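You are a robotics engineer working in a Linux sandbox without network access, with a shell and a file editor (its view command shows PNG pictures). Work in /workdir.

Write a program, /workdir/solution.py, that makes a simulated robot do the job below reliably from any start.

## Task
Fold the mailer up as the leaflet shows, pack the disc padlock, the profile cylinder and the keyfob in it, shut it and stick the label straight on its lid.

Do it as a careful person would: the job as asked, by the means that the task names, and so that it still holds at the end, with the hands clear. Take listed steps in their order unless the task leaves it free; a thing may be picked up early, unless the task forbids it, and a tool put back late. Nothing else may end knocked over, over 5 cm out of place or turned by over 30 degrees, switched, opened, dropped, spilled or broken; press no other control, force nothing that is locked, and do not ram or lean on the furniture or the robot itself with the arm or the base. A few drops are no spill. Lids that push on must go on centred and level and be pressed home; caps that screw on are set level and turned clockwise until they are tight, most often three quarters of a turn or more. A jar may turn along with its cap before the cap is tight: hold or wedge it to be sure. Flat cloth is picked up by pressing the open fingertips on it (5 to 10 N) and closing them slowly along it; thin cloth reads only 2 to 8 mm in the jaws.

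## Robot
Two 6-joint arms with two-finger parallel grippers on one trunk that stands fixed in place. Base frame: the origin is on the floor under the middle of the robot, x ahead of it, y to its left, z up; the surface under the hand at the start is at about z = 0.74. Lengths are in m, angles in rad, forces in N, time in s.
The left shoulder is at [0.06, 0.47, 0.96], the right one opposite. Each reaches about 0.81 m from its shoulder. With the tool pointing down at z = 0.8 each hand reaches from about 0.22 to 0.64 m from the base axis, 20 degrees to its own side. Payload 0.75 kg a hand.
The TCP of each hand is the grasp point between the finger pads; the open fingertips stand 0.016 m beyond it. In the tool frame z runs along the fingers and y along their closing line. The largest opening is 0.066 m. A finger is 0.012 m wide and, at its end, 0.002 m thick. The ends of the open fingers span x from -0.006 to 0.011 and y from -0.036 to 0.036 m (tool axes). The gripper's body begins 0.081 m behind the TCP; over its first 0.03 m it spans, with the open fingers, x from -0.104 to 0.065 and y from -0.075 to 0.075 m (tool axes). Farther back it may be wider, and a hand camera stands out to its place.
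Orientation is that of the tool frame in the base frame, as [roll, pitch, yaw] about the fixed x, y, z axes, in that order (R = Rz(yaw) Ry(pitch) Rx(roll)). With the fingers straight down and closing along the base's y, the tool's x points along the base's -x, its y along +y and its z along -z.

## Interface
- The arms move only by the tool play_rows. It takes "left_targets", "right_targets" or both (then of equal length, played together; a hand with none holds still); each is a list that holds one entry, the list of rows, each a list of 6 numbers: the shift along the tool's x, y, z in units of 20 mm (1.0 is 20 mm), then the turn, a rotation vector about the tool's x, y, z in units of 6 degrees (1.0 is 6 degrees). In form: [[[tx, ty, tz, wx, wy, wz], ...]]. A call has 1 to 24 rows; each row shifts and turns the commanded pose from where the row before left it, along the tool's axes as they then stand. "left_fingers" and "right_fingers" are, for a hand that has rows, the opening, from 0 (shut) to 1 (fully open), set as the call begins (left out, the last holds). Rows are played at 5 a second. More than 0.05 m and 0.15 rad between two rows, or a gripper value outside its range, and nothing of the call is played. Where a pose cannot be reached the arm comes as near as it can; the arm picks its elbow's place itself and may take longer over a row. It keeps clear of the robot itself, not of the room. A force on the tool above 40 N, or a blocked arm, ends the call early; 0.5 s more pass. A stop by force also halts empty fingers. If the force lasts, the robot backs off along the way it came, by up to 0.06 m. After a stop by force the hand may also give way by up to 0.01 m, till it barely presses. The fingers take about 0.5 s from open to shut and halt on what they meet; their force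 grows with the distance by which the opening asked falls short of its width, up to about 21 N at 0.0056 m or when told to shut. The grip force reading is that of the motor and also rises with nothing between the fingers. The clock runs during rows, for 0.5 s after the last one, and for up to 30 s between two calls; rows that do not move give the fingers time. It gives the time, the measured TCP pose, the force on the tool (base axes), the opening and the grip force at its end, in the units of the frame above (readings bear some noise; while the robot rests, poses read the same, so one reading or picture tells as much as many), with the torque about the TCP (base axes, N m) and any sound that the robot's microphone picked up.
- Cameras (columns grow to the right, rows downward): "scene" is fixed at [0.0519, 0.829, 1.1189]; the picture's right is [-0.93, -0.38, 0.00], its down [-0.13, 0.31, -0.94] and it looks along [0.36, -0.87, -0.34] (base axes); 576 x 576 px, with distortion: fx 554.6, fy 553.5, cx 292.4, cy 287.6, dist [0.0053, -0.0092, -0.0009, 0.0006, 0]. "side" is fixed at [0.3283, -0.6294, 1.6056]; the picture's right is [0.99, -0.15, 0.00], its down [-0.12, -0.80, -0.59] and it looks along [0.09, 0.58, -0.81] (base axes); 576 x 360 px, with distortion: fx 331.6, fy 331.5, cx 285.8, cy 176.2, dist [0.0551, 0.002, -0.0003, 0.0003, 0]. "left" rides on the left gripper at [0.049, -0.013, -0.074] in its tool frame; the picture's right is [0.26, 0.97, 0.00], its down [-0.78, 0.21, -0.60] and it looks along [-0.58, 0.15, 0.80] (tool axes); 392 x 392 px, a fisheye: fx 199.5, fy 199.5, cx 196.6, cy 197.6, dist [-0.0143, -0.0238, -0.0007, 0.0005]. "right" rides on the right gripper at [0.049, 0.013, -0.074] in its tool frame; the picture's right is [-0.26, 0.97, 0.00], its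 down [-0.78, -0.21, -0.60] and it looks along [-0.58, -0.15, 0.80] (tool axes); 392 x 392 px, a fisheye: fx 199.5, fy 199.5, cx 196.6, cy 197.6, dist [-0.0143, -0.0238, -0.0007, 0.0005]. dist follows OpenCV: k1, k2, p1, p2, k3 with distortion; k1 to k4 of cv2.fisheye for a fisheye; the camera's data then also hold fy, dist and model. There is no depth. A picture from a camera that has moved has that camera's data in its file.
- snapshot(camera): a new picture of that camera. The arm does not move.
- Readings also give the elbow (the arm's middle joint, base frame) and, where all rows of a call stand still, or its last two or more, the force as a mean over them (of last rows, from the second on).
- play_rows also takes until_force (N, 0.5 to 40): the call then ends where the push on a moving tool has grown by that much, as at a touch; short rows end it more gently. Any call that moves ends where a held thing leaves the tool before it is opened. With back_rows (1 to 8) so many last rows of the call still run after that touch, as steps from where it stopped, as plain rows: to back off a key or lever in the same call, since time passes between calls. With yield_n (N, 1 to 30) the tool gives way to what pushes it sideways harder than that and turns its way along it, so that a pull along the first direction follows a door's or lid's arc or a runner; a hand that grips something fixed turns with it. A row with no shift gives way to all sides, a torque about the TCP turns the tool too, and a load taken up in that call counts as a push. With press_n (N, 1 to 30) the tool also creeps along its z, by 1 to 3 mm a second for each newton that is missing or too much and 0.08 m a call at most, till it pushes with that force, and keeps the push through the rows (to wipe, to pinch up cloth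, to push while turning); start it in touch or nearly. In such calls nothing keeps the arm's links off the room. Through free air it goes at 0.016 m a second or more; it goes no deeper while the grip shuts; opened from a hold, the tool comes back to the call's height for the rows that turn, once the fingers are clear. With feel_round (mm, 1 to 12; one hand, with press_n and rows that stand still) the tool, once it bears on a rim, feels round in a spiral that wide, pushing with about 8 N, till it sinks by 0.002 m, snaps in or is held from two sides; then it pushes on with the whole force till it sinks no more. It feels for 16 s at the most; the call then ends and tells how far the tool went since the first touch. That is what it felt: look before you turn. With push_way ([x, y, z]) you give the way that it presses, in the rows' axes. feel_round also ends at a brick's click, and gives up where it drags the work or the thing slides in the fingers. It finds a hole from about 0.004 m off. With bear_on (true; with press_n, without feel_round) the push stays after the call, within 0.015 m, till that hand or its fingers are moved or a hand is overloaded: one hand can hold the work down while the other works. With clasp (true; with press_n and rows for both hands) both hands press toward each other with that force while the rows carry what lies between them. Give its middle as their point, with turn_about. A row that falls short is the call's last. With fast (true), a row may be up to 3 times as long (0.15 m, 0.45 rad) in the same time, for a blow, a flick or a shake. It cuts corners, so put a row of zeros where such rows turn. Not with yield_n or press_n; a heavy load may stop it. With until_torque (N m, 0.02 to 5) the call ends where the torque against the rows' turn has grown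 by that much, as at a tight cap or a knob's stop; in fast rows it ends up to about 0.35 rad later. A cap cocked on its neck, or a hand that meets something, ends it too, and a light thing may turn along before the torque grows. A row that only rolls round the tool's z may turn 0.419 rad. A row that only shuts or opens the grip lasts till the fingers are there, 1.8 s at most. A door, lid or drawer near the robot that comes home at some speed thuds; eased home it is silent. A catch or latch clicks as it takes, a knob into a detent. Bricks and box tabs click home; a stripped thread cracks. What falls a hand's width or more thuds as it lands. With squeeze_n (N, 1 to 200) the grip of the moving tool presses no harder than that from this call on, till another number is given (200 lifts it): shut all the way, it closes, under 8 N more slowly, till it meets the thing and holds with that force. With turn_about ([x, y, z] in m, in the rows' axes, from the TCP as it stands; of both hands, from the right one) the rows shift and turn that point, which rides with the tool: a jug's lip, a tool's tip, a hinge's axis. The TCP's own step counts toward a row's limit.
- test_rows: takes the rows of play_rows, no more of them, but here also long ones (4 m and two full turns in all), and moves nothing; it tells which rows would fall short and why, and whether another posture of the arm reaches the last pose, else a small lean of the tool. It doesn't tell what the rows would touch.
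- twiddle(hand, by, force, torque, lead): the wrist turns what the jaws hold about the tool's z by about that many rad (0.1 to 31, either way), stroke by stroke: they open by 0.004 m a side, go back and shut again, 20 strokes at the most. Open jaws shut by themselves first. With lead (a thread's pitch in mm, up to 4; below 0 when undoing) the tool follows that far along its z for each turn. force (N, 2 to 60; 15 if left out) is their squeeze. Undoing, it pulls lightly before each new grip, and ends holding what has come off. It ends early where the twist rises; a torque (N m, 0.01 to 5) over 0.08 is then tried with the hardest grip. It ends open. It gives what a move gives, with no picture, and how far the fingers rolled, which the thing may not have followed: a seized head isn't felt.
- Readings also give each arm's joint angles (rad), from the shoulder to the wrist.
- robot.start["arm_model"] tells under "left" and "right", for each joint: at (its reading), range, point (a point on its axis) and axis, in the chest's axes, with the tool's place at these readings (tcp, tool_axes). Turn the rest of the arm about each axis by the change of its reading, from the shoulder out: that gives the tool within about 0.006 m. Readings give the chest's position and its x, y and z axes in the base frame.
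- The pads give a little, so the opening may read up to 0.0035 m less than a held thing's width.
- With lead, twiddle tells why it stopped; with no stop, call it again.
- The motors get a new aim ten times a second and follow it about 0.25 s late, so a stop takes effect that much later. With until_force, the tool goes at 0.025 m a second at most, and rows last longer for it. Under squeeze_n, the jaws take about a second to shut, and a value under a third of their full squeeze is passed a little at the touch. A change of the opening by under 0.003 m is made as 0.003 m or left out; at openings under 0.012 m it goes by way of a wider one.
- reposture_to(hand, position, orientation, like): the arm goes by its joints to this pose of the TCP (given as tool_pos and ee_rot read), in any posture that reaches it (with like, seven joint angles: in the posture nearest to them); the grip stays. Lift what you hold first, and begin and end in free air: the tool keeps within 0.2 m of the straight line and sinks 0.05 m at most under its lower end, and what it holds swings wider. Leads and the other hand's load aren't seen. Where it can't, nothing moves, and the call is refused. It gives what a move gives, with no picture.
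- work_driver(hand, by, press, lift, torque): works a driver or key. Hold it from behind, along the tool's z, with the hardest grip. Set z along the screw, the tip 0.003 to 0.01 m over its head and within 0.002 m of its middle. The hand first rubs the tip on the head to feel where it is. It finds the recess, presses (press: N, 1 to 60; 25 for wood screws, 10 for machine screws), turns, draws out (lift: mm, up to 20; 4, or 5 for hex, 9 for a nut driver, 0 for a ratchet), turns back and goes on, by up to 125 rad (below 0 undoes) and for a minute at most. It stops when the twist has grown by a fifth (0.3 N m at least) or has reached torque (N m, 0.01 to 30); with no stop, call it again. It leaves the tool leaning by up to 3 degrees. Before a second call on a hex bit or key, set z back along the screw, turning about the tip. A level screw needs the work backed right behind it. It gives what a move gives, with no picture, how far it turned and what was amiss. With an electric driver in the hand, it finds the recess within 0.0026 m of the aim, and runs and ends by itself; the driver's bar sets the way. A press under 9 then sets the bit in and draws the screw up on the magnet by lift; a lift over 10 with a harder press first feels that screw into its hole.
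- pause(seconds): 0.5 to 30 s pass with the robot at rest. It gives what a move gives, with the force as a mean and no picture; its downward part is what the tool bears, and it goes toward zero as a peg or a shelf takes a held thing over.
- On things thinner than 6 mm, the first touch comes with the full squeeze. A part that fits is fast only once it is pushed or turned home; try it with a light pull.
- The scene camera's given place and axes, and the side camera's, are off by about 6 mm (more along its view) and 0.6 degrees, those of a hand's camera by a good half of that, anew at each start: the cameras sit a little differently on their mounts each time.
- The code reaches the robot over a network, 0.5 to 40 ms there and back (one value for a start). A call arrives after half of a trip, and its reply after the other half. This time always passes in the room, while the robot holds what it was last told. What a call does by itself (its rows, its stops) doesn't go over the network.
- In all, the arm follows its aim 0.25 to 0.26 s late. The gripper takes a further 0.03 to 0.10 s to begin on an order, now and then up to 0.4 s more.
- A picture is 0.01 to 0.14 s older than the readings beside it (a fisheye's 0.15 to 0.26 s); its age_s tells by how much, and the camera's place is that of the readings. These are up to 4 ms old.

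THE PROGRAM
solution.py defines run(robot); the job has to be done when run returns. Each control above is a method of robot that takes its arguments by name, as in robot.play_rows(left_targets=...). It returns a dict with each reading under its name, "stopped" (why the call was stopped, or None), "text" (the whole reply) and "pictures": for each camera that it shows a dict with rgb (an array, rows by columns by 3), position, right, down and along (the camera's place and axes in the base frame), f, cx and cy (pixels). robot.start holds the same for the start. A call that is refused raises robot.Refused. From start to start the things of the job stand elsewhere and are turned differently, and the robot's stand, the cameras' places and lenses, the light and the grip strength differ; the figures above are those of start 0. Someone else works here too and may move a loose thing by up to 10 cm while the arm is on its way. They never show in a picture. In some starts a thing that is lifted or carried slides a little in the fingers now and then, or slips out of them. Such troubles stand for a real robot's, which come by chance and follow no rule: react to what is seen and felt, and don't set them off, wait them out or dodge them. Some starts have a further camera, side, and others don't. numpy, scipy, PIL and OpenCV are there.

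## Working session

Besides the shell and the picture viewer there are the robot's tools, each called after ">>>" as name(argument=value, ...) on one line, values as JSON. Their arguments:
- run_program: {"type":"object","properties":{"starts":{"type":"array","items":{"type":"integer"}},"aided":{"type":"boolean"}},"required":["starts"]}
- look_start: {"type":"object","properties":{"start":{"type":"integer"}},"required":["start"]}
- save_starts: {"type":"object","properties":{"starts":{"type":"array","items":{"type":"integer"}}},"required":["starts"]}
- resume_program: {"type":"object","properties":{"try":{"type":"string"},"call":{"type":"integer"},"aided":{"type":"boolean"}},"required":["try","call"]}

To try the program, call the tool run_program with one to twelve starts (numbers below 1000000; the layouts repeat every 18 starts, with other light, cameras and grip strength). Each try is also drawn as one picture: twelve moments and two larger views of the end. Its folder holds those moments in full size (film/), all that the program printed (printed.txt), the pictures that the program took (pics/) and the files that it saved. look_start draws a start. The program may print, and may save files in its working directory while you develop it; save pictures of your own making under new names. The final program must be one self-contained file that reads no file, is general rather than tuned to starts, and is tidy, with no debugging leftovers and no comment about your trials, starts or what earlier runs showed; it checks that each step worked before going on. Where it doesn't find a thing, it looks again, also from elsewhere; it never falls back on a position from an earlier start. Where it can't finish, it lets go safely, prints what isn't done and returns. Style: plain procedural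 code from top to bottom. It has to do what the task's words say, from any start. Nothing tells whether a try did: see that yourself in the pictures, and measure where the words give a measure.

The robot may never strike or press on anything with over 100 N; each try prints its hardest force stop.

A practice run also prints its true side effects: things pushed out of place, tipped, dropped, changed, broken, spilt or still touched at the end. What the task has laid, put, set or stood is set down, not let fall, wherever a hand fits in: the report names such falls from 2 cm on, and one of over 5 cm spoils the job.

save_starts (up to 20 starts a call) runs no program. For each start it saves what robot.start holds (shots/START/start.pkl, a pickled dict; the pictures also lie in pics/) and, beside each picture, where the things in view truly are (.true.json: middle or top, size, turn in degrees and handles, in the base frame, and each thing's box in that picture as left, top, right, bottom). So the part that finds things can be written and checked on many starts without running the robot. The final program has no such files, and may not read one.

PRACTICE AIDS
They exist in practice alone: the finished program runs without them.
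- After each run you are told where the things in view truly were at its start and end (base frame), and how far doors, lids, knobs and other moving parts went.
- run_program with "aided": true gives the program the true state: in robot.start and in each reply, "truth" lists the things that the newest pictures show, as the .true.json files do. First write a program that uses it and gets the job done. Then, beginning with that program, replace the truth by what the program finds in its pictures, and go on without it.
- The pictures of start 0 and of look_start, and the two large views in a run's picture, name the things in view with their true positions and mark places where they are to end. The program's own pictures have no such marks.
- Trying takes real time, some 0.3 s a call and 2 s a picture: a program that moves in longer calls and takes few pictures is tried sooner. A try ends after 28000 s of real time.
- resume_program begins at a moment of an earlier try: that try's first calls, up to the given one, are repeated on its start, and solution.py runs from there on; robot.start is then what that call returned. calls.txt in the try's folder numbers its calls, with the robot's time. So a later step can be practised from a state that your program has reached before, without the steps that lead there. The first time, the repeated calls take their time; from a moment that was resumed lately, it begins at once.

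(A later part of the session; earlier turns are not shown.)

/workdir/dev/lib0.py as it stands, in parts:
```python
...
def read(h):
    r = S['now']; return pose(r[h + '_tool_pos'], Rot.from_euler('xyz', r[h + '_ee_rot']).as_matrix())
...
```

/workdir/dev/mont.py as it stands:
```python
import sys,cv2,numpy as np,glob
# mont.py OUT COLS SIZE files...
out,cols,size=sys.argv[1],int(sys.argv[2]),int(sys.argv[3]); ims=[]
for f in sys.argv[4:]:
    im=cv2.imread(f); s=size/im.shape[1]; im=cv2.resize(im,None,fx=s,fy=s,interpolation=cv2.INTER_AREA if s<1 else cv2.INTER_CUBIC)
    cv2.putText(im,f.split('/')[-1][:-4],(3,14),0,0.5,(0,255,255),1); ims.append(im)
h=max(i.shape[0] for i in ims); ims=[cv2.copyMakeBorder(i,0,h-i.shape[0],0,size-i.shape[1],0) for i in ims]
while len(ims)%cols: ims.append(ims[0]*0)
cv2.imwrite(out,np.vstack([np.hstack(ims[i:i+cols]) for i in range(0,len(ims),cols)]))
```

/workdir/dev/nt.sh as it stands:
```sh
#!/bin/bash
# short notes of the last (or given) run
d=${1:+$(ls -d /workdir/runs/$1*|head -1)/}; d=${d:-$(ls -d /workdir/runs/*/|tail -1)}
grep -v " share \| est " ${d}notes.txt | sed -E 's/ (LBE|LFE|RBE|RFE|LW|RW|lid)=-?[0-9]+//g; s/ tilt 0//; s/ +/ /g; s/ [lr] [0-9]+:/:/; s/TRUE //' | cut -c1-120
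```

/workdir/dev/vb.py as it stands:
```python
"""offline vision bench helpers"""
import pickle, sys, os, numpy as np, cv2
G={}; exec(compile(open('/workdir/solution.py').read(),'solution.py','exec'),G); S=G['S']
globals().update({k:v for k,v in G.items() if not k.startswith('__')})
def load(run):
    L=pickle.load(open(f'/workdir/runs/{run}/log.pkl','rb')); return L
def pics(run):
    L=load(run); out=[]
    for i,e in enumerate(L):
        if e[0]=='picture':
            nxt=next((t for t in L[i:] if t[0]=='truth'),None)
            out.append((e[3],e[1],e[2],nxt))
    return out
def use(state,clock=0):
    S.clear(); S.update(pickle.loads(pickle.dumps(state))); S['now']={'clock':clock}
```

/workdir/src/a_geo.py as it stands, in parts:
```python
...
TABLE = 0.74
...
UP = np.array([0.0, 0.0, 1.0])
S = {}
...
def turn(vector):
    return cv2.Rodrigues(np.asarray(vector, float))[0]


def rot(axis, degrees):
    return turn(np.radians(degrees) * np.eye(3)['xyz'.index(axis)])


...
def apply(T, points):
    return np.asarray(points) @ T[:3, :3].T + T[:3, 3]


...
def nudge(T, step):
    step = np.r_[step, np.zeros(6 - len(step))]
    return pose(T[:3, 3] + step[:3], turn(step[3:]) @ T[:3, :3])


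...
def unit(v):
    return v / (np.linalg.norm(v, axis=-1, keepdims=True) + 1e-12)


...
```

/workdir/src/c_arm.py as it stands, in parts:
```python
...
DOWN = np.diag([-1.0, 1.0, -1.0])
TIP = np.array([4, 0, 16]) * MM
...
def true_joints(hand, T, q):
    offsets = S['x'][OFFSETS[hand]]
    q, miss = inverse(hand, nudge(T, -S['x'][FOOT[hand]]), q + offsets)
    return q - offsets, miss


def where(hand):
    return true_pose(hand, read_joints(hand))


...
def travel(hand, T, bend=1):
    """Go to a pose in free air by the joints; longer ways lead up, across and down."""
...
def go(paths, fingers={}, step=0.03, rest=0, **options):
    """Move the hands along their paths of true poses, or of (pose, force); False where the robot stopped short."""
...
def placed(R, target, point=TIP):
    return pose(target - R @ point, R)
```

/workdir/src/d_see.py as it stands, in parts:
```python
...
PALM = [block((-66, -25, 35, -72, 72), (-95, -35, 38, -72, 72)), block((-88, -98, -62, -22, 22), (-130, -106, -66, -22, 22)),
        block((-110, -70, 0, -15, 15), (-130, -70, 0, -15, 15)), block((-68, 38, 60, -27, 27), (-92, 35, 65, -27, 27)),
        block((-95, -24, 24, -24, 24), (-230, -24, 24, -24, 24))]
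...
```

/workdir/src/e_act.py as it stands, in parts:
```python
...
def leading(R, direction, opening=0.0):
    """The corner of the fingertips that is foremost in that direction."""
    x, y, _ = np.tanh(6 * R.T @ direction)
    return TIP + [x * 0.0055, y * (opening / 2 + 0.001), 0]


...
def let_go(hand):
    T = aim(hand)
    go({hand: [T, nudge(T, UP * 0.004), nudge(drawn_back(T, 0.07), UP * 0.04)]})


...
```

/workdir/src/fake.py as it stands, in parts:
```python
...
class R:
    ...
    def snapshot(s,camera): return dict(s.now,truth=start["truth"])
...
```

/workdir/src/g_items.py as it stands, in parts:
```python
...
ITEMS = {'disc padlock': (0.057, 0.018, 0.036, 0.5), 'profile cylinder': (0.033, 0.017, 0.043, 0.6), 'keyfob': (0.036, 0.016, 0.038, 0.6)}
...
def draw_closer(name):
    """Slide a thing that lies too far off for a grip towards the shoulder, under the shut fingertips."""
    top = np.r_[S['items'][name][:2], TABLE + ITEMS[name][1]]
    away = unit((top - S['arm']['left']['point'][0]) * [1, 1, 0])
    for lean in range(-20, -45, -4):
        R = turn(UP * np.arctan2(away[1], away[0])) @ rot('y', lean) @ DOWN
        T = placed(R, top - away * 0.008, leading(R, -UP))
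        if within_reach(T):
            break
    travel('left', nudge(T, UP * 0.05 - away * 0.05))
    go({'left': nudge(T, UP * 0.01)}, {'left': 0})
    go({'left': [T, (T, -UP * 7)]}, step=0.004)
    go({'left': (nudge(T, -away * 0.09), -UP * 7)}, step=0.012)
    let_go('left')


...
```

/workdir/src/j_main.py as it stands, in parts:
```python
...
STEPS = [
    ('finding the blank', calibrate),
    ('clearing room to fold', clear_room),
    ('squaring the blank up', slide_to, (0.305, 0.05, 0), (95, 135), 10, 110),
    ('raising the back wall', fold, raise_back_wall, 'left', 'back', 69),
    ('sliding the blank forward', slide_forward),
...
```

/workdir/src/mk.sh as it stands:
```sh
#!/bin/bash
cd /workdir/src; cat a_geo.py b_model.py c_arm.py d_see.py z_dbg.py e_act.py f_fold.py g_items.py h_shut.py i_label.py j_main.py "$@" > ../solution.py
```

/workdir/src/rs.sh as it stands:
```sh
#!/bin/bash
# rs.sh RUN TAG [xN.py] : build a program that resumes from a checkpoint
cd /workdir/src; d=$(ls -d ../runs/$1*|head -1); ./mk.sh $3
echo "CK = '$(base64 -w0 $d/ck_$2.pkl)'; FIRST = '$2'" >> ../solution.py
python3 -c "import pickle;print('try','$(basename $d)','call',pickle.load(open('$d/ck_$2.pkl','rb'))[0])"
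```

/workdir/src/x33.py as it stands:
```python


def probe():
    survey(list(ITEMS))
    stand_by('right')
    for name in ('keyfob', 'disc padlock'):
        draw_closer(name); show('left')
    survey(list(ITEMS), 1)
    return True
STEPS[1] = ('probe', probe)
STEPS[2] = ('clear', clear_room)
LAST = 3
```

>>> resume_program(try="090_start30", call=23, aided=true)

```text
start 30: the program ran to its end; ended at 435 s after 280 calls; force stops 0; side effects: none; picture: runs/091_start30/film.png
truly, at the start (base frame, m): mailer middle [0.336, 0.004, 0.741], turned -64.0 degrees; disc padlock middle [0.687, 0.405, 0.749], turned -6.0 degrees; mailer inside top [0.34, 0.006, 0.743], turned -64.0 degrees; profile cylinder middle [0.541, 0.304, 0.748], turned 146.0 degrees; keyfob middle [0.681, 0.216, 0.748], turned 13.0 degrees; label middle [0.5, -0.33, 0.815], turned -95.0 degrees; mailer front wall middle [0.251, -0.038, 0.741], turned to 0.0 degrees (shut 90.0, open 0.0); mailer right front ear middle [0.308, -0.152, 0.741], turned to -0.0 degrees (shut 90.0, open 0.0); mailer right outer wall middle [0.396, -0.119, 0.741], turned to 0.0 degrees (shut 90.0, open 0.0); mailer right wall top middle [0.412, -0.152, 0.741], turned to 0.0 degrees (shut 90.0, open 0.0); mailer left front ear middle [0.196, 0.077, 0.741], turned to -0.0 degrees (shut 90.0, open 0.0); mailer back wall middle [0.422, 0.046, 0.741], turned to -0.0 degrees (shut 90.0, open 0.0); mailer left outer wall middle [0.276, 0.127, 0.741], turned to 0.0 degrees (shut 90.0, open 0.0); mailer right inner wall middle [0.428, -0.185, 0.741], turned to 0.0 degrees (shut 90.0, open 0.0); mailer right back ear middle [0.476, -0.07, 0.741], turned to 0.0 degrees (shut 90.0, open 0.0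); mailer left wall top middle [0.26, 0.16, 0.741], turned to 0.0 degrees (shut 90.0, open 0.0)
truly, at the end (base frame, m): mailer middle [0.336, 0.004, 0.741], turned -64.0 degrees; disc padlock middle [0.596, 0.414, 0.749], turned -6.0 degrees; mailer inside top [0.34, 0.006, 0.743], turned -64.0 degrees; profile cylinder middle [0.493, 0.465, 0.748], turned -180.0 degrees; keyfob middle [0.682, 0.261, 0.748], turned 1.0 degrees; label middle [0.5, -0.33, 0.815], turned -95.0 degrees; label feeder middle [0.526, -0.332, 0.777], turned -95.0 degrees; mailer right inner wall middle [0.428, -0.185, 0.741], turned to 0.0 degrees (shut 90.0, open 0.0); mailer right front ear middle [0.308, -0.152, 0.741], turned to -0.0 degrees (shut 90.0, open 0.0); mailer right wall top middle [0.412, -0.152, 0.741], turned to 0.0 degrees (shut 90.0, open 0.0); mailer right outer wall middle [0.396, -0.119, 0.741], turned to 0.0 degrees (shut 90.0, open 0.0); mailer tuck flap middle [0.586, 0.126, 0.741], turned to -0.0 degrees (shut 90.0, open 0.0); mailer right back ear middle [0.476, -0.07, 0.741], turned to 0.0 degrees (shut 90.0, open 0.0); mailer left lid wing middle [0.454, 0.192, 0.741], turned to 0.0 degrees (shut 90.0, open 0.0); mailer front wall middle [0.251, -0.038, 0.741], turned to 0.0 degrees (shut 90.0, open 0.0); mailer lid middle [0.505, 0.087, 0.741], turned to -0.0 degrees (shut 90.0, open 0.0)
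truly, parts that move: mailer front wall turns from 90 (shut) to 0 (open) degrees: 0 at the start, 0 to 0 on the way, 0 at the end; mailer right front ear turns from 90 (shut) to 0 (open) degrees: -0 at the start, -0 to -0 on the way, -0 at the end; mailer right outer wall turns from 90 (shut) to 0 (open) degrees: 0 at the start, 0 to 0 on the way, 0 at the end; mailer right wall top turns from 90 (shut) to 0 (open) degrees: 0 at the start, 0 to 0 on the way, 0 at the end; mailer left front ear turns from 90 (shut) to 0 (open) degrees: -0 at the start, -0 to -0 on the way, -0 at the end; mailer back wall turns from 90 (shut) to 0 (open) degrees: -0 at the start, -0 to -0 on the way, -0 at the end; mailer left outer wall turns from 90 (shut) to 0 (open) degrees: 0 at the start, 0 to 0 on the way, 0 at the end; mailer right inner wall turns from 90 (shut) to 0 (open) degrees: 0 at the start, 0 to 0 on the way, 0 at the end
   160.1 NEAR LIMIT/JUMP left [475.  22.  41.] [ 0.34  1.19  0.63 -0.03  0.58  0.03] [ 0.    0.12 -0.21  0.    0.08 -0.  ]
   160.1 UNREACHABLE left [487.   9.  30.] 0.0412 [ 0.34  1.23  0.32 -0.03  0.71  0.03]
   202.0 UNREACHABLE left [471.  15.  30.] 0.0023 [ 0.35  1.23  0.61 -0.03  0.57  0.03]
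   205.1 NEAR LIMIT/JUMP left [466.  20.  35.] [ 0.35  1.15  0.75 -0.03  0.47  0.03] [ 0.   -0.07  0.15 -0.   -0.08  0.  ]
   205.1 SINGULAR left [408.  79.  20.] [ 0.35  0.88  1.37 -0.05  0.15  0.05]
   236.4 UNREACHABLE left [485.  21.  30.] 0.0371 [ 0.33  1.23  0.52 -0.03  0.61  0.03]
   241.1 NEAR LIMIT/JUMP left [485.  22.  60.] [ 0.33  1.16  0.67 -0.03  0.52  0.03] [ 0.   -0.07  0.15 -0.   -0.07  0.  ]
   273.3 UNREACHABLE left [486.  20.  30.] 0.0451 [ 0.33  1.23  0.5  -0.03  0.62  0.03]
   278.3 NEAR LIMIT/JUMP left [486.  20.  66.] [ 0.33  1.16  0.66 -0.03  0.52  0.03] [ 0.   -0.07  0.15 -0.   -0.08  0.  ]
   309.9 UNREACHABLE left [485.  19.  30.] 0.0472 [ 0.33  1.23  0.5  -0.03  0.62  0.03]
   314.9 NEAR LIMIT/JUMP left [485.  19.  68.] [ 0.33  1.16  0.65 -0.03  0.52  0.03] [ 0.   -0.07  0.15 -0.   -0.08  0.  ]
   347.2 UNREACHABLE left [486.  19.  30.] 0.0531 [ 0.33  1.23  0.48 -0.03  0.63  0.03]
   352.6 NEAR LIMIT/JUMP left [487.  18.  72.] [ 0.33  1.15  0.65 -0.03  0.53  0.03] [ 0.   -0.07  0.16 -0.   -0.08  0.  ]
   384.2 UNREACHABLE left [485.  19.  30.] 0.0472 [ 0.33  1.23  0.5  -0.03  0.62  0.03]
   389.2 NEAR LIMIT/JUMP left [485.  19.  68.] [ 0.33  1.16  0.65 -0.03  0.52  0.03] [ 0.   -0.07  0.15 -0.   -0.08  0.  ]
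   420.9 NEAR LIMIT/JUMP left [470.  26.  30.] [ 0.34  1.17  0.73 -0.03  0.5   0.03] [ 0.    0.11 -0.18  0.    0.07  0.  ]
   423.7 SINGULAR left [406.  90.  20.] [ 0.34  0.86  1.42 -0.05  0.12  0.05]
Stopped at clear: it did not work. Not done: clear, raising the back wall, sliding the blank forward, folding the left back ear, folding the right back ear, raising the front wall, folding the left front ear, folding the right front ear, lifting the left side, rolling the left side in, lifting the right side, rolling the right side in, packing the profile cylinder, packing the keyfob, packing the disc padlock, folding the right wing, folding the left wing, shutting the lid, sticking the label on.
time 434.6 retries []
```

```bash
cd /workdir/dev; ./nt.sh | cut -c1-200; grep survey ../runs/091*/notes.txt | cut -c1-250
```

```text
 37 == step 1 probe
 57 survey {'disc padlock': array([0.698, 0.692, 0.4 , 1.571]), 'profile cylinder': array([0.781, 0.546, 0.304, 2.513]),
 74: 324 129 123.0 err 2.7 0.0 0.9 F 11 -4 -3 w 0.0
 82: 393 266 126.0 err 1.6 -1.0 0.4 F 10 -1 -2 w 0.0
 104 survey {'disc padlock': array([0.77 , 0.6 , 0.41 , 1.571]), 'profile cylinder': array([0.772, 0.545, 0.302, 2.548])
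 104 == step 2 clear
 126 survey {'disc padlock': array([0.753, 0.601, 0.409, 1.571]), 'profile cylinder': array([0.786, 0.545, 0.304, 2.513]
 137 pick profile cylinder 0.78 [0.545 0.304 2.513] [0.545 0.301 2.548] 8
 193 survey {'keyfob': array([0.61 , 0.76 , 0.217, 0.14 ])}
 227 survey {'keyfob': array([0.672, 0.77 , 0.229, 0.035])}
 264 survey {'keyfob': array([0.709, 0.771, 0.228, 0.035])}
 301 survey {'keyfob': array([0.679, 0.771, 0.227, 0.035])}
 338 survey {'keyfob': array([ 0.654, 0.772, 0.227, -0.035])}
 375 survey {'keyfob': array([0.704, 0.771, 0.227, 0.035])}
 412 survey {'keyfob': array([0.606, 0.754, 0.227, 0.07 ])}
 434 end
   57 survey {'disc padlock': array([0.698, 0.692, 0.4  , 1.571]), 'profile cylinder': array([0.781, 0.546, 0.304, 2.513]), 'keyfob': array([0.725, 0.684, 0.211, 0.244])}
  104 survey {'disc padlock': array([0.77 , 0.6  , 0.41 , 1.571]), 'profile cylinder': array([0.772, 0.545, 0.302, 2.548]), 'keyfob': array([0.613, 0.761, 0.217, 0.14 ])}
  126 survey {'disc padlock': array([0.753, 0.601, 0.409, 1.571]), 'profile cylinder': array([0.786, 0.545, 0.304, 2.513]), 'keyfob': array([0.717, 0.777, 0.219, 0.175])}
  193 survey {'keyfob': array([0.61 , 0.76 , 0.217, 0.14 ])}
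  227 survey {'keyfob': array([0.672, 0.77 , 0.229, 0.035])}
  264 survey {'keyfob': array([0.709, 0.771, 0.228, 0.035])}
  301 survey {'keyfob': array([0.679, 0.771, 0.227, 0.035])}
  338 survey {'keyfob': array([ 0.654,  0.772,  0.227, -0.035])}
  375 survey {'keyfob': array([0.704, 0.771, 0.227, 0.035])}
  412 survey {'keyfob': array([0.606, 0.754, 0.227, 0.07 ])}
```

```bash
cd /workdir/dev; grep " pick keyfob\| survey" ../runs/090_start30/notes.txt | cut -c1-250; python3 - <<'E'
from vb import *
st=pickle.load(open('/workdir/runs/085_start19/ck_1.pkl','rb'))[1]; use(st); S['x'][:9]=0
print(S['arm']['left']['range'], S['arm']['left']['point'])
for lean in range(-28,-69,-4):
  for lim in (1.15,1.21):
    best=None; q=np.array([0.4,0.9,1.2,0,0.4,0])
    for d in np.arange(0.66,0.82,0.002):
        away=np.array([0.94,-0.34,0]); top=np.array([0.06,0.47,0.756])+away*d
        R = turn(UP * np.arctan2(away[1], away[0])) @ rot('y', lean) @ DOWN
        T = placed(R, top, leading(R, -UP))
        q,miss=true_joints('left',T,q)
        if miss<0.001 and q[1]<lim: best=(round(d,3),q.round(2)[[1,2,4]],round(apply(T,np.concatenate(PALM[:4]))[:,2].min()-TABLE,3))
    print(lean,best,end=' ')
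  print()
E
```

```text
   60 survey {'disc padlock': array([0.703, 0.691, 0.4  , 1.431]), 'profile cylinder': array([0.79 , 0.545, 0.304, 2.513]), 'keyfob': array([0.735, 0.684, 0.212, 0.209])}
   96 survey {'profile cylinder': array([0.82 , 0.637, 0.311, 2.583])}
  105 pick keyfob 0.83 [0.684 0.212 0.209] [0.686 0.212 0.209] -24
 1046 survey {'profile cylinder': array([0.723, 0.437, 0.498, 3.142])}
 1085 pick keyfob 0.9 [0.54 0.44 0.  ] [0.542 0.44  0.035] 8
 1151 survey {'disc padlock': array([0.825, 0.535, 0.441, 1.571])}
[[-3.0543  3.0543]
 [-1.8151  1.2217]
 [ 0.0349  3.1067]
 [-3.0543  3.0543]
 [-1.8326  2.1991]
 [-3.0543  3.0543]] [[0.06   0.47   0.912 ]
 [0.06   0.47   0.96  ]
 [0.1405 0.4287 1.2522]
 [0.3183 0.3377 1.2427]
 [0.4072 0.2921 1.238 ]
 [0.4059 0.2928 1.1332]]
-28 (np.float64(0.68), array([1.14, 0.7 , 0.81]), np.float64(0.066)) -28 (np.float64(0.688), array([1.2 , 0.58, 0.88]), np.float64(0.066)) 
-32 (np.float64(0.692), array([1.15, 0.71, 0.73]), np.float64(0.06)) -32 (np.float64(0.7), array([1.2 , 0.6 , 0.78]), np.float64(0.06)) 
-36 (np.float64(0.702), array([1.14, 0.74, 0.63]), np.float64(0.054)) -36 (np.float64(0.71), array([1.2 , 0.64, 0.68]), np.float64(0.054)) 
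-40 (np.float64(0.712), array([1.15, 0.77, 0.53]), np.float64(0.048)) -40 (np.float64(0.72), array([1.2 , 0.66, 0.58]), np.float64(0.048)) 
-44 (np.float64(0.72), array([1.15, 0.8 , 0.42]), np.float64(0.041)) -44 (np.float64(0.73), array([1.21, 0.68, 0.49]), np.float64(0.041)) 
-48 (np.float64(0.726), array([1.15, 0.84, 0.31]), np.float64(0.035)) -48 (np.float64(0.736), array([1.2 , 0.73, 0.37]), np.float64(0.035)) 
-52 (np.float64(0.732), array([1.15, 0.88, 0.21]), np.float64(0.028)) -52 (np.float64(0.742), array([1.2 , 0.77, 0.26]), np.float64(0.028)) 
-56 (np.float64(0.734), array([1.14, 0.93, 0.09]), np.float64(0.021)) -56 (np.float64(0.746), array([1.2 , 0.81, 0.15]), np.float64(0.021)) 
-60 (np.float64(0.736), array([ 1.15,  0.97, -0.03]), np.float64(0.014)) -60 (np.float64(0.75), array([1.21, 0.84, 0.04]), np.float64(0.014)) 
-64 (np.float64(0.736), array([ 1.15,  1.02, -0.14]), np.float64(0.007)) -64 (np.float64(0.75), array([ 1.21,  0.9 , -0.08]), np.float64(0.007)) 
-68 (np.float64(0.732), array([ 1.15,  1.08, -0.27]), np.float64(0.001)) -68 (np.float64(0.748), array([ 1.2 ,  0.95, -0.2 ]), np.float64(0.001)) 
```

```bash
cd /workdir/src; python3 - <<'E'
s=open('g_items.py').read()
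a=s.index("    top = np.r_[S['items'][name][:2]"); b=s.index("    let_go('left')\n",a)
s=s[:a]+"""    shoulder, stops = S['arm']['left']['point'][0][:2], []
    away = S['items'][name][:2] - shoulder
    for distance in min(np.linalg.norm(away) - 0.008, 0.74) - np.array([0, 0.04, 0.08]):
        R = turn(UP * np.arctan2(away[1], away[0])) @ rot('y', np.interp(distance, (0.66, 0.74), (-28, -53))) @ DOWN
        stops.append(placed(R, np.r_[shoulder + unit(away) * distance, TABLE + ITEMS[name][1]], leading(R, -UP)))
    travel('left', nudge(stops[1], UP * 0.06))
    go({'left': nudge(stops[0], UP * 0.012)}, {'left': 0})
    go({'left': stops[:1] + [(T, -UP * 7) for T in stops]}, step=0.008)
"""+s[b:]
open('g_items.py','w').write(s)
E
sed -n '/^def draw_closer/,/^def holds/p' g_items.py;  ./mk.sh x33.py; python3 fake.py 12; ./rs.sh 090_start30 1 x33.py
```

```text
def draw_closer(name):
    """Slide a thing that lies too far off for a grip towards the shoulder, under the shut fingertips."""
    shoulder, stops = S['arm']['left']['point'][0][:2], []
    away = S['items'][name][:2] - shoulder
    for distance in min(np.linalg.norm(away) - 0.008, 0.74) - np.array([0, 0.04, 0.08]):
        R = turn(UP * np.arctan2(away[1], away[0])) @ rot('y', np.interp(distance, (0.66, 0.74), (-28, -53))) @ DOWN
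        stops.append(placed(R, np.r_[shoulder + unit(away) * distance, TABLE + ITEMS[name][1]], leading(R, -UP)))
    travel('left', nudge(stops[1], UP * 0.06))
    go({'left': nudge(stops[0], UP * 0.012)}, {'left': 0})
    go({'left': stops[:1] + [(T, -UP * 7) for T in stops]}, step=0.008)
    let_go('left')


def holds(name):
== step 0
== step 1
== step 2
time 87.7 retries []
calls 106 time 87.7
try 090_start30 call 23
```

>>> resume_program(try="090_start30", call=23, aided=true)

```text
start 30: the program ran to its end; ended at 402 s after 261 calls; force stops 0; side effects: none; picture: runs/092_start30/film.png
truly, at the start (base frame, m): mailer middle [0.336, 0.004, 0.741], turned -64.0 degrees; disc padlock middle [0.687, 0.405, 0.749], turned -6.0 degrees; mailer inside top [0.34, 0.006, 0.743], turned -64.0 degrees; profile cylinder middle [0.541, 0.304, 0.748], turned 146.0 degrees; keyfob middle [0.681, 0.216, 0.748], turned 13.0 degrees; label middle [0.5, -0.33, 0.815], turned -95.0 degrees; mailer front wall middle [0.251, -0.038, 0.741], turned to 0.0 degrees (shut 90.0, open 0.0); mailer right front ear middle [0.308, -0.152, 0.741], turned to -0.0 degrees (shut 90.0, open 0.0); mailer right outer wall middle [0.396, -0.119, 0.741], turned to 0.0 degrees (shut 90.0, open 0.0); mailer right wall top middle [0.412, -0.152, 0.741], turned to 0.0 degrees (shut 90.0, open 0.0); mailer left front ear middle [0.196, 0.077, 0.741], turned to -0.0 degrees (shut 90.0, open 0.0); mailer back wall middle [0.422, 0.046, 0.741], turned to -0.0 degrees (shut 90.0, open 0.0); mailer left outer wall middle [0.276, 0.127, 0.741], turned to 0.0 degrees (shut 90.0, open 0.0); mailer right inner wall middle [0.428, -0.185, 0.741], turned to 0.0 degrees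 (shut 90.0, open 0.0); mailer right back ear middle [0.476, -0.07, 0.741], turned to 0.0 degrees (shut 90.0, open 0.0); mailer left wall top middle [0.26, 0.16, 0.741], turned to 0.0 degrees (shut 90.0, open 0.0)
truly, at the end (base frame, m): mailer middle [0.336, 0.004, 0.741], turned -64.0 degrees; disc padlock middle [0.605, 0.414, 0.749], turned -6.0 degrees; mailer inside top [0.34, 0.006, 0.743], turned -64.0 degrees; profile cylinder middle [0.492, 0.463, 0.748], turned -178.0 degrees; keyfob middle [0.774, 0.224, 0.748], turned 13.0 degrees; label middle [0.5, -0.33, 0.815], turned -95.0 degrees; label feeder middle [0.526, -0.332, 0.777], turned -95.0 degrees; mailer right inner wall middle [0.428, -0.185, 0.741], turned to 0.0 degrees (shut 90.0, open 0.0); mailer right front ear middle [0.308, -0.152, 0.741], turned to -0.0 degrees (shut 90.0, open 0.0); mailer right wall top middle [0.412, -0.152, 0.741], turned to 0.0 degrees (shut 90.0, open 0.0); mailer tuck flap middle [0.586, 0.126, 0.741], turned to -0.0 degrees (shut 90.0, open 0.0); mailer right outer wall middle [0.396, -0.119, 0.741], turned to 0.0 degrees (shut 90.0, open 0.0); mailer left lid wing middle [0.454, 0.192, 0.741], turned to 0.0 degrees (shut 90.0, open 0.0); mailer lid middle [0.505, 0.087, 0.741], turned to -0.0 degrees (shut 90.0, open 0.0); mailer right back ear middle [0.476, -0.07, 0.741], turned to 0.0 degrees (shut 90.0, open 0.0); mailer front wall middle [0.251, -0.038, 0.741], turned to 0.0 degrees (shut 90.0, open 0.0)
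truly, parts that move: mailer front wall turns from 90 (shut) to 0 (open) degrees: 0 at the start, 0 to 0 on the way, 0 at the end; mailer right front ear turns from 90 (shut) to 0 (open) degrees: -0 at the start, -0 to -0 on the way, -0 at the end; mailer right outer wall turns from 90 (shut) to 0 (open) degrees: 0 at the start, 0 to 0 on the way, 0 at the end; mailer right wall top turns from 90 (shut) to 0 (open) degrees: 0 at the start, 0 to 0 on the way, 0 at the end; mailer left front ear turns from 90 (shut) to 0 (open) degrees: -0 at the start, -0 to -0 on the way, -0 at the end; mailer back wall turns from 90 (shut) to 0 (open) degrees: -0 at the start, -0 to -0 on the way, -0 at the end; mailer left outer wall turns from 90 (shut) to 0 (open) degrees: 0 at the start, 0 to 0 on the way, 0 at the end; mailer right inner wall turns from 90 (shut) to 0 (open) degrees: 0 at the start, 0 to 0 on the way, 0 at the end
   160.3 NEAR LIMIT/JUMP left [478.  18.  32.] [ 0.34  1.16  0.83 -0.04  0.25  0.04] [ 0.    0.07 -0.05 -0.   -0.1   0.  ]
   194.4 NEAR LIMIT/JUMP left [467.  16.  20.] [ 0.35  1.16  0.84 -0.04  0.28  0.03] [ 0.    0.01 -0.01 -0.   -0.01  0.  ]
   225.9 NEAR LIMIT/JUMP left [479.  18.  32.] [ 0.34  1.16  0.83 -0.04  0.25  0.04] [-0.    0.07 -0.05 -0.01 -0.1   0.01]
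   259.3 NEAR LIMIT/JUMP left [479.  18.  32.] [ 0.34  1.16  0.83 -0.04  0.25  0.04] [ 0.    0.07 -0.05 -0.01 -0.1   0.01]
   260.6 NEAR LIMIT/JUMP left [479.  18.  26.] [ 0.34  1.17  0.83 -0.04  0.24  0.04] [ 0.    0.01 -0.01 -0.   -0.01  0.  ]
   291.8 NEAR LIMIT/JUMP left [478.  18.  32.] [ 0.34  1.16  0.83 -0.04  0.25  0.04] [-0.    0.07 -0.05 -0.   -0.1   0.  ]
   324.5 NEAR LIMIT/JUMP left [478.  17.  32.] [ 0.34  1.16  0.83 -0.04  0.25  0.04] [ 0.    0.07 -0.05 -0.01 -0.1   0.01]
   357.0 NEAR LIMIT/JUMP left [478.  18.  32.] [ 0.34  1.16  0.83 -0.04  0.25  0.04] [-0.    0.07 -0.05 -0.   -0.1   0.  ]
   390.9 NEAR LIMIT/JUMP left [470.  16.  26.] [ 0.35  1.15  0.84 -0.04  0.27  0.03] [ 0.    0.01 -0.01 -0.   -0.01  0.  ]
Stopped at clear: it did not work. Not done: clear, raising the back wall, sliding the blank forward, folding the left back ear, folding the right back ear, raising the front wall, folding the left front ear, folding the right front ear, lifting the left side, rolling the left side in, lifting the right side, rolling the right side in, packing the profile cylinder, packing the keyfob, packing the disc padlock, folding the right wing, folding the left wing, shutting the lid, sticking the label on.
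time 402.1 retries []
```

```bash
cd /workdir/dev; grep "survey\|pick\|!" ../runs/092*/notes.txt | cut -c1-250
```

```text
   58 survey {'disc padlock': array([0.689, 0.691, 0.4  , 1.571]), 'profile cylinder': array([0.79 , 0.546, 0.304, 2.513]), 'keyfob': array([0.734, 0.684, 0.212, 0.209])}
  104 survey {'disc padlock': array([0.752, 0.609, 0.41 , 1.466]), 'profile cylinder': array([0.77 , 0.545, 0.302, 2.513]), 'keyfob': array([0.627, 0.759, 0.217, 0.14 ])}
  127 survey {'disc padlock': array([0.749, 0.611, 0.409, 1.466]), 'profile cylinder': array([0.785, 0.547, 0.303, 2.513]), 'keyfob': array([0.684, 0.777, 0.219, 0.209])}
  137 pick profile cylinder 0.76 [0.547 0.303 2.513] [0.545 0.301 2.513] 8
  184 survey {'keyfob': array([0.621, 0.756, 0.216, 0.209])}
  217 survey {'keyfob': array([0.645, 0.776, 0.22 , 0.209])}
  250 survey {'keyfob': array([0.7  , 0.776, 0.22 , 0.209])}
  283 survey {'keyfob': array([0.679, 0.777, 0.219, 0.209])}
  316 survey {'keyfob': array([0.635, 0.778, 0.218, 0.209])}
  348 survey {'keyfob': array([0.696, 0.777, 0.219, 0.209])}
  381 survey {'keyfob': array([0.611, 0.759, 0.217, 0.209])}
```

```bash
cd /workdir/dev; cat lg2.py; python3 lg2.py 092_start30 222 232;  python3 lg2.py 092_start30 68 75; sed -n '/ 22[3-9]\./p' ../runs/092_start30/calls.txt | cut -c1-100 | head; ls ../runs/092_start30/film
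```

```text
"""lg2.py RUN t0 t1 : the hands' places in the mailer's frame, with the state of the first picture after t1 (or before t0)"""
from vb import *
import glob
G['note']=lambda *a:print(*a)
run=os.path.basename(sorted(glob.glob(f'/workdir/runs/{sys.argv[1]}*'),key=len)[0]); t0,t1=map(float,sys.argv[2:4]); L=load(run)
P=[e for e in L if e[0]=='picture']; use(next((e for e in P if e[3]>t0+0.5),P[-1])[2]); last={}
for e in L:
    if e[0]=='move' and t0<=e[1]['clock']<=t1:
        S['now']=e[1]; S['q']=e[2]
        for h in HANDS:
            v=np.r_[e[2][h],width(h)/10]
            if h not in last or abs(last[h]-v).max()>1e-4: show(h,'STOP' if e[1]['stopped'] else '')
            last[h]=v
 l 223: 390 100 371.5 err 111.2 -196.6 40.8 F -16 5 -6 w 65.8
 r 223: -116 -281 238.6 err 0.1 -0.1 0.5 F 0 0 0 w 66.0
 l 223: 434 60 269.1 err 56.5 -17.3 -102.3 F -17 6 -4 w 65.8
 l 224: 449 46 174.9 err 19.7 -6.1 -94.4 F 3 -1 3 w 65.8
 l 225: 449 47 73.3 err -0.4 1.3 -101.5 F 3 -1 3 w 65.8
 l 227: 479 19 32.6 err 0.1 0.7 0.2 F -17 6 4 w 0.0
 l 230: 417 80 4.1 err -7.6 2.7 -14.3 F 5 -1 -6 w 0.0
 l 68: 400 44 30.5 err -1.4 0.7 -0.3 F -15 5 3 w 0.0
 r 68: -115 -280 234.9 err -0.8 -0.8 0.4 F 5 3 -1 w 66.0
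 l 72: 341 111 5.3 err -9.1 5.0 -13.1 F 11 -4 -6 w 0.0
 l 74: 328 126 120.2 err 2.0 0.8 -0.2 F 10 -5 -3 w 0.0
153 223.0 s reposture_to
154 223.9 s reposture_to
155 224.9 s reposture_to
156 225.9 s reposture_to
157 227.3 s play_rows
00_36s.png
01_55s.png
02_74s.png
03_100s.png
04_124s.png
05_147s.png
06_175s.png
07_210s.png
08_247s.png
09_306s.png
10_362s.png
11_402s.png
```

```bash
cd /workdir/src; cat > x33.py <<'E'


def probe():
    name = 'keyfob'; S['items'][name] = (0.777, 0.219, 0.2)
    def truth():
        t = {x['name']: x for c in ('scene', 'left') for x in S['robot'].snapshot(camera=c)['truth']}
        print(t.get('keyfob', {}).get('centre'), t.get('keyfob', {}).get('tilt'), apply(where('left'), TIP).round(3), np.round(S['now']['left_ft_force']))
    shoulder, stops = S['arm']['left']['point'][0][:2], []
    away = S['items'][name][:2] - shoulder
    for distance in min(np.linalg.norm(away) - 0.008, 0.74) - np.array([0, 0.005, 0.01, 0.015, 0.02, 0.03, 0.04, 0.08]):
        R = turn(UP * np.arctan2(away[1], away[0])) @ rot('y', np.interp(distance, (0.66, 0.74), (-28, -53))) @ DOWN
        stops.append(placed(R, np.r_[shoulder + unit(away) * distance, TABLE + ITEMS[name][1]], leading(R, -UP)))
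    travel('left', nudge(stops[-2], UP * 0.06))
    go({'left': nudge(stops[0], UP * 0.012)}, {'left': 0}); truth()
    go({'left': stops[0]}); truth()
    for T in stops:
        go({'left': (T, -UP * 7)}, step=0.008); truth()
    let_go('left')
    return True
STEPS[2] = ('probe', probe)
LAST = 3
E
./rs.sh 092_start30 2 x33.py
```

```text
try 092_start30 call 68
```

>>> resume_program(try="092_start30", call=68, aided=true)

```text
start 30: the program ran to its end; ended at 127 s after 41 calls; force stops 0; side effects: none; picture: runs/093_start30/film.png
truly, at the start (base frame, m): mailer middle [0.336, 0.004, 0.741], turned -64.0 degrees; disc padlock middle [0.687, 0.405, 0.749], turned -6.0 degrees; mailer inside top [0.34, 0.006, 0.743], turned -64.0 degrees; profile cylinder middle [0.541, 0.304, 0.748], turned 146.0 degrees; keyfob middle [0.681, 0.216, 0.748], turned 13.0 degrees; label middle [0.5, -0.33, 0.815], turned -95.0 degrees; mailer front wall middle [0.251, -0.038, 0.741], turned to 0.0 degrees (shut 90.0, open 0.0); mailer right front ear middle [0.308, -0.152, 0.741], turned to -0.0 degrees (shut 90.0, open 0.0); mailer right outer wall middle [0.396, -0.119, 0.741], turned to 0.0 degrees (shut 90.0, open 0.0); mailer right wall top middle [0.412, -0.152, 0.741], turned to 0.0 degrees (shut 90.0, open 0.0); mailer left front ear middle [0.196, 0.077, 0.741], turned to -0.0 degrees (shut 90.0, open 0.0); mailer back wall middle [0.422, 0.046, 0.741], turned to -0.0 degrees (shut 90.0, open 0.0); mailer left outer wall middle [0.276, 0.127, 0.741], turned to 0.0 degrees (shut 90.0, open 0.0); mailer right inner wall middle [0.428, -0.185, 0.741], turned to 0.0 degrees (shut 90.0, open 0.0); mailer right back ear middle [0.476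, -0.07, 0.741], turned to 0.0 degrees (shut 90.0, open 0.0); mailer left wall top middle [0.26, 0.16, 0.741], turned to 0.0 degrees (shut 90.0, open 0.0)
truly, at the end (base frame, m): mailer middle [0.336, 0.004, 0.741], turned -64.0 degrees; disc padlock middle [0.605, 0.414, 0.749], turned -6.0 degrees; mailer inside top [0.34, 0.006, 0.743], turned -64.0 degrees; profile cylinder middle [0.541, 0.304, 0.748], turned 146.0 degrees; keyfob middle [0.775, 0.224, 0.748], turned 13.0 degrees; label middle [0.5, -0.33, 0.815], turned -95.0 degrees; label feeder middle [0.526, -0.332, 0.777], turned -95.0 degrees; mailer right inner wall middle [0.428, -0.185, 0.741], turned to 0.0 degrees (shut 90.0, open 0.0); mailer right front ear middle [0.308, -0.152, 0.741], turned to -0.0 degrees (shut 90.0, open 0.0); mailer right wall top middle [0.412, -0.152, 0.741], turned to 0.0 degrees (shut 90.0, open 0.0); mailer tuck flap middle [0.586, 0.126, 0.741], turned to -0.0 degrees (shut 90.0, open 0.0); mailer right outer wall middle [0.396, -0.119, 0.741], turned to 0.0 degrees (shut 90.0, open 0.0); mailer left lid wing middle [0.454, 0.192, 0.741], turned to 0.0 degrees (shut 90.0, open 0.0); mailer lid middle [0.505, 0.087, 0.741], turned to -0.0 degrees (shut 90.0, open 0.0); mailer right back ear middle [0.476, -0.07, 0.741], turned to 0.0 degrees (shut 90.0, open 0.0); mailer front wall middle [0.251, -0.038, 0.741], turned to 0.0 degrees (shut 90.0, open 0.0)
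truly, parts that move: mailer front wall turns from 90 (shut) to 0 (open) degrees: 0 at the start, 0 to 0 on the way, 0 at the end; mailer right front ear turns from 90 (shut) to 0 (open) degrees: -0 at the start, -0 to -0 on the way, -0 at the end; mailer right outer wall turns from 90 (shut) to 0 (open) degrees: 0 at the start, 0 to 0 on the way, 0 at the end; mailer right wall top turns from 90 (shut) to 0 (open) degrees: 0 at the start, 0 to 0 on the way, 0 at the end; mailer left front ear turns from 90 (shut) to 0 (open) degrees: -0 at the start, -0 to -0 on the way, -0 at the end; mailer back wall turns from 90 (shut) to 0 (open) degrees: -0 at the start, -0 to -0 on the way, -0 at the end; mailer left outer wall turns from 90 (shut) to 0 (open) degrees: 0 at the start, 0 to 0 on the way, 0 at the end; mailer right inner wall turns from 90 (shut) to 0 (open) degrees: 0 at the start, 0 to 0 on the way, 0 at the end
   109.4 NEAR LIMIT/JUMP left [478.  18.  32.] [ 0.34  1.16  0.83 -0.04  0.25  0.04] [-0.    0.07 -0.05 -0.01 -0.1   0.01]
[0.774, 0.224, 0.748] 0 [0.761 0.225 0.772] [-17.   5.   4.]
[0.774, 0.224, 0.748] 0 [0.762 0.224 0.76 ] [-16.   7.   6.]
[0.774, 0.224, 0.748] 0 [0.763 0.224 0.76 ] [ 5. -2.  8.]
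[0.774, 0.224, 0.748] 0 [0.754 0.227 0.76 ] [14. -7.  1.]
[0.775, 0.224, 0.748] 0 [0.746 0.23  0.749] [13. -5. -5.]
[0.775, 0.224, 0.748] 0 [0.739 0.232 0.744] [17. -7. -6.]
[0.775, 0.224, 0.748] 0 [0.735 0.234 0.744] [18. -7. -6.]
[0.775, 0.224, 0.748] 0 [0.725 0.237 0.743] [18. -7. -6.]
[0.775, 0.224, 0.748] 0 [0.717 0.24  0.743] [18. -7. -6.]
[0.775, 0.224, 0.748] 0 [0.678 0.253 0.742] [ 1. -1. -5.]
time 126.8 retries []
```

```bash
cd /workdir/runs/093_start30; python3 ../../dev/mont.py /workdir/v/a.png 4 330 $(ls pics/*left.png | grep -v 000_ | head -8)
```

```text
(no output)
```

View /workdir/v/a.png

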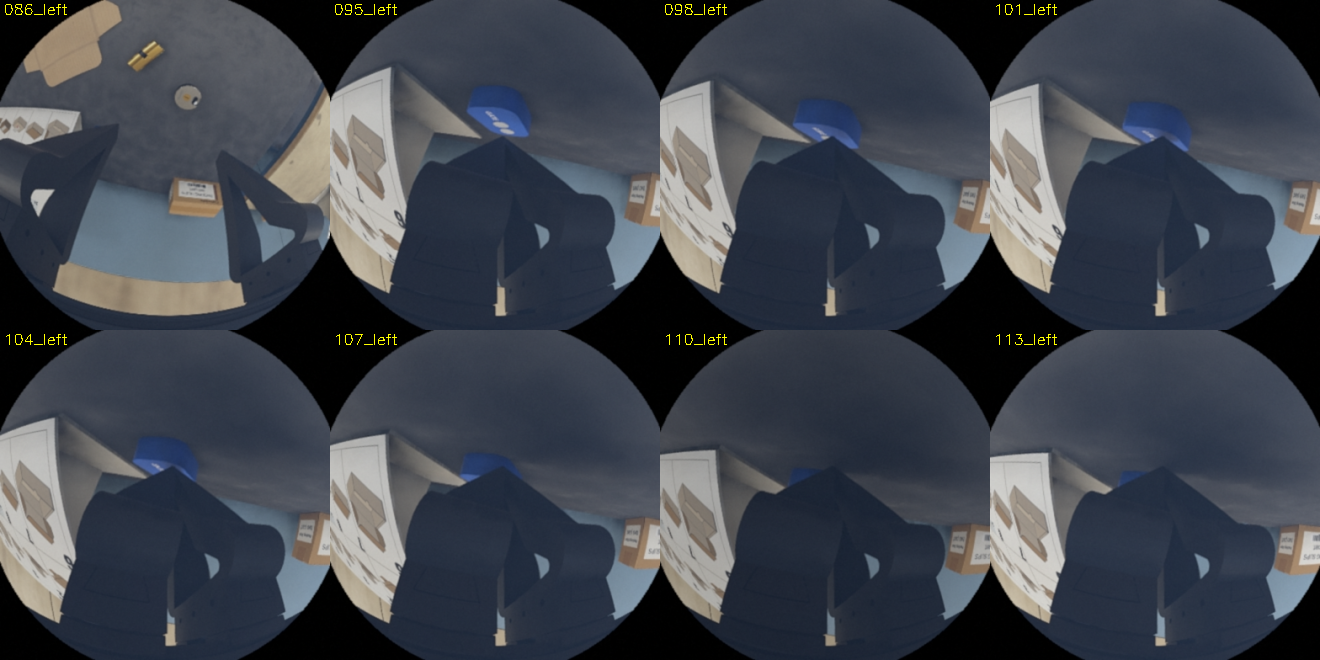

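```bash
cd /workdir/src; ls -la; wc -l *.py; cat mk.sh; cat rs.sh
```

```text
total 936
drwxr-xr-x 3 agent agent   4096 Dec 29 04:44 .
drwxr-xr-x 9 agent agent   4096 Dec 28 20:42 ..
-rw-r--r-- 1 agent agent   1634 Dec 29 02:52 a_geo.py
-rw-r--r-- 1 agent agent   3475 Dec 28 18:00 b_model.py
-rw-r--r-- 1 agent agent   9554 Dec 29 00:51 c_arm.py
-rw-r--r-- 1 agent agent 217326 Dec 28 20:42 d_right.png
-rw-r--r-- 1 agent agent 521024 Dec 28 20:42 d_scene.png
-rw-r--r-- 1 agent agent  17559 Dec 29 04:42 d_see.py
-rw-r--r-- 1 agent agent   8574 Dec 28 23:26 e_act.py
-rw-r--r-- 1 agent agent  13043 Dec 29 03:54 f_fold.py
-rw-r--r-- 1 agent agent   2838 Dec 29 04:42 fake.py
-rw-r--r-- 1 agent agent  11523 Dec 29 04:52 g_items.py
-rw-r--r-- 1 agent agent   4344 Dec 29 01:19 h_shut.py
-rw-r--r-- 1 agent agent   6674 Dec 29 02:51 i_label.py
-rw-r--r-- 1 agent agent   2684 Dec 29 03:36 j_main.py
-rwxr-xr-x 1 agent agent    163 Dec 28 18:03 mk.sh
drwxr-xr-x 2 agent agent   4096 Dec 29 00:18 old
-rwxr-xr-x 1 agent agent    324 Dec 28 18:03 rs.sh
-rw-r--r-- 1 agent agent   2288 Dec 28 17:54 x16.py
-rw-r--r-- 1 agent agent    942 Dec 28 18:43 x17.py
-rw-r--r-- 1 agent agent     20 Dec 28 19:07 x18.py
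-rw-r--r-- 1 agent agent    130 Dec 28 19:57 x19.py
-rw-r--r-- 1 agent agent    972 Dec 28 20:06 x20.py
-rw-r--r-- 1 agent agent   1007 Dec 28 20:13 x21.py
-rw-r--r-- 1 agent agent   1293 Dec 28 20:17 x22.py
-rw-r--r-- 1 agent agent   2116 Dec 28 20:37 x23.py
-rw-r--r-- 1 agent agent    884 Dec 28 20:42 x24.py
-rw-r--r-- 1 agent agent    896 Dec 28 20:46 x25.py
-rw-r--r-- 1 agent agent   2763 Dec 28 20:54 x26.py
-rw-r--r-- 1 agent agent   1068 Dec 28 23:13 x27.py
-rw-r--r-- 1 agent agent     10 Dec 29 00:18 x28.py
-rw-r--r-- 1 agent agent    218 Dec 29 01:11 x29.py
-rw-r--r-- 1 agent agent     10 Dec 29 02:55 x30.py
-rw-r--r-- 1 agent agent     10 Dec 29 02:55 x31.py
-rw-r--r-- 1 agent agent      9 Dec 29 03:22 x32.py
-rw-r--r-- 1 agent agent   1103 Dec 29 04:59 x33.py
-rw-r--r-- 1 agent agent  10164 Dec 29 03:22 z_dbg.py
    76 a_geo.py
    78 b_model.py
   225 c_arm.py
   335 d_see.py
   183 e_act.py
   307 f_fold.py
    44 fake.py
   234 g_items.py
    96 h_shut.py
   136 i_label.py
    59 j_main.py
    39 x16.py
    16 x17.py
     1 x18.py
     6 x19.py
    18 x20.py
    19 x21.py
    25 x22.py
    43 x23.py
    18 x24.py
    18 x25.py
    56 x26.py
    22 x27.py
     1 x28.py
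     4 x29.py
     1 x30.py
     1 x31.py
     1 x32.py
    21 x33.py
   169 z_dbg.py
  2252 total
#!/bin/bash
cd /workdir/src; cat a_geo.py b_model.py c_arm.py d_see.py z_dbg.py e_act.py f_fold.py g_items.py h_shut.py i_label.py j_main.py "$@" > ../solution.py
#!/bin/bash
# rs.sh RUN TAG [xN.py] : build a program that resumes from a checkpoint
cd /workdir/src; d=$(ls -d ../runs/$1*|head -1); ./mk.sh $3
echo "CK = '$(base64 -w0 $d/ck_$2.pkl)'; FIRST = '$2'" >> ../solution.py
python3 -c "import pickle;print('try','$(basename $d)','call',pickle.load(open('$d/ck_$2.pkl','rb'))[0])"
```

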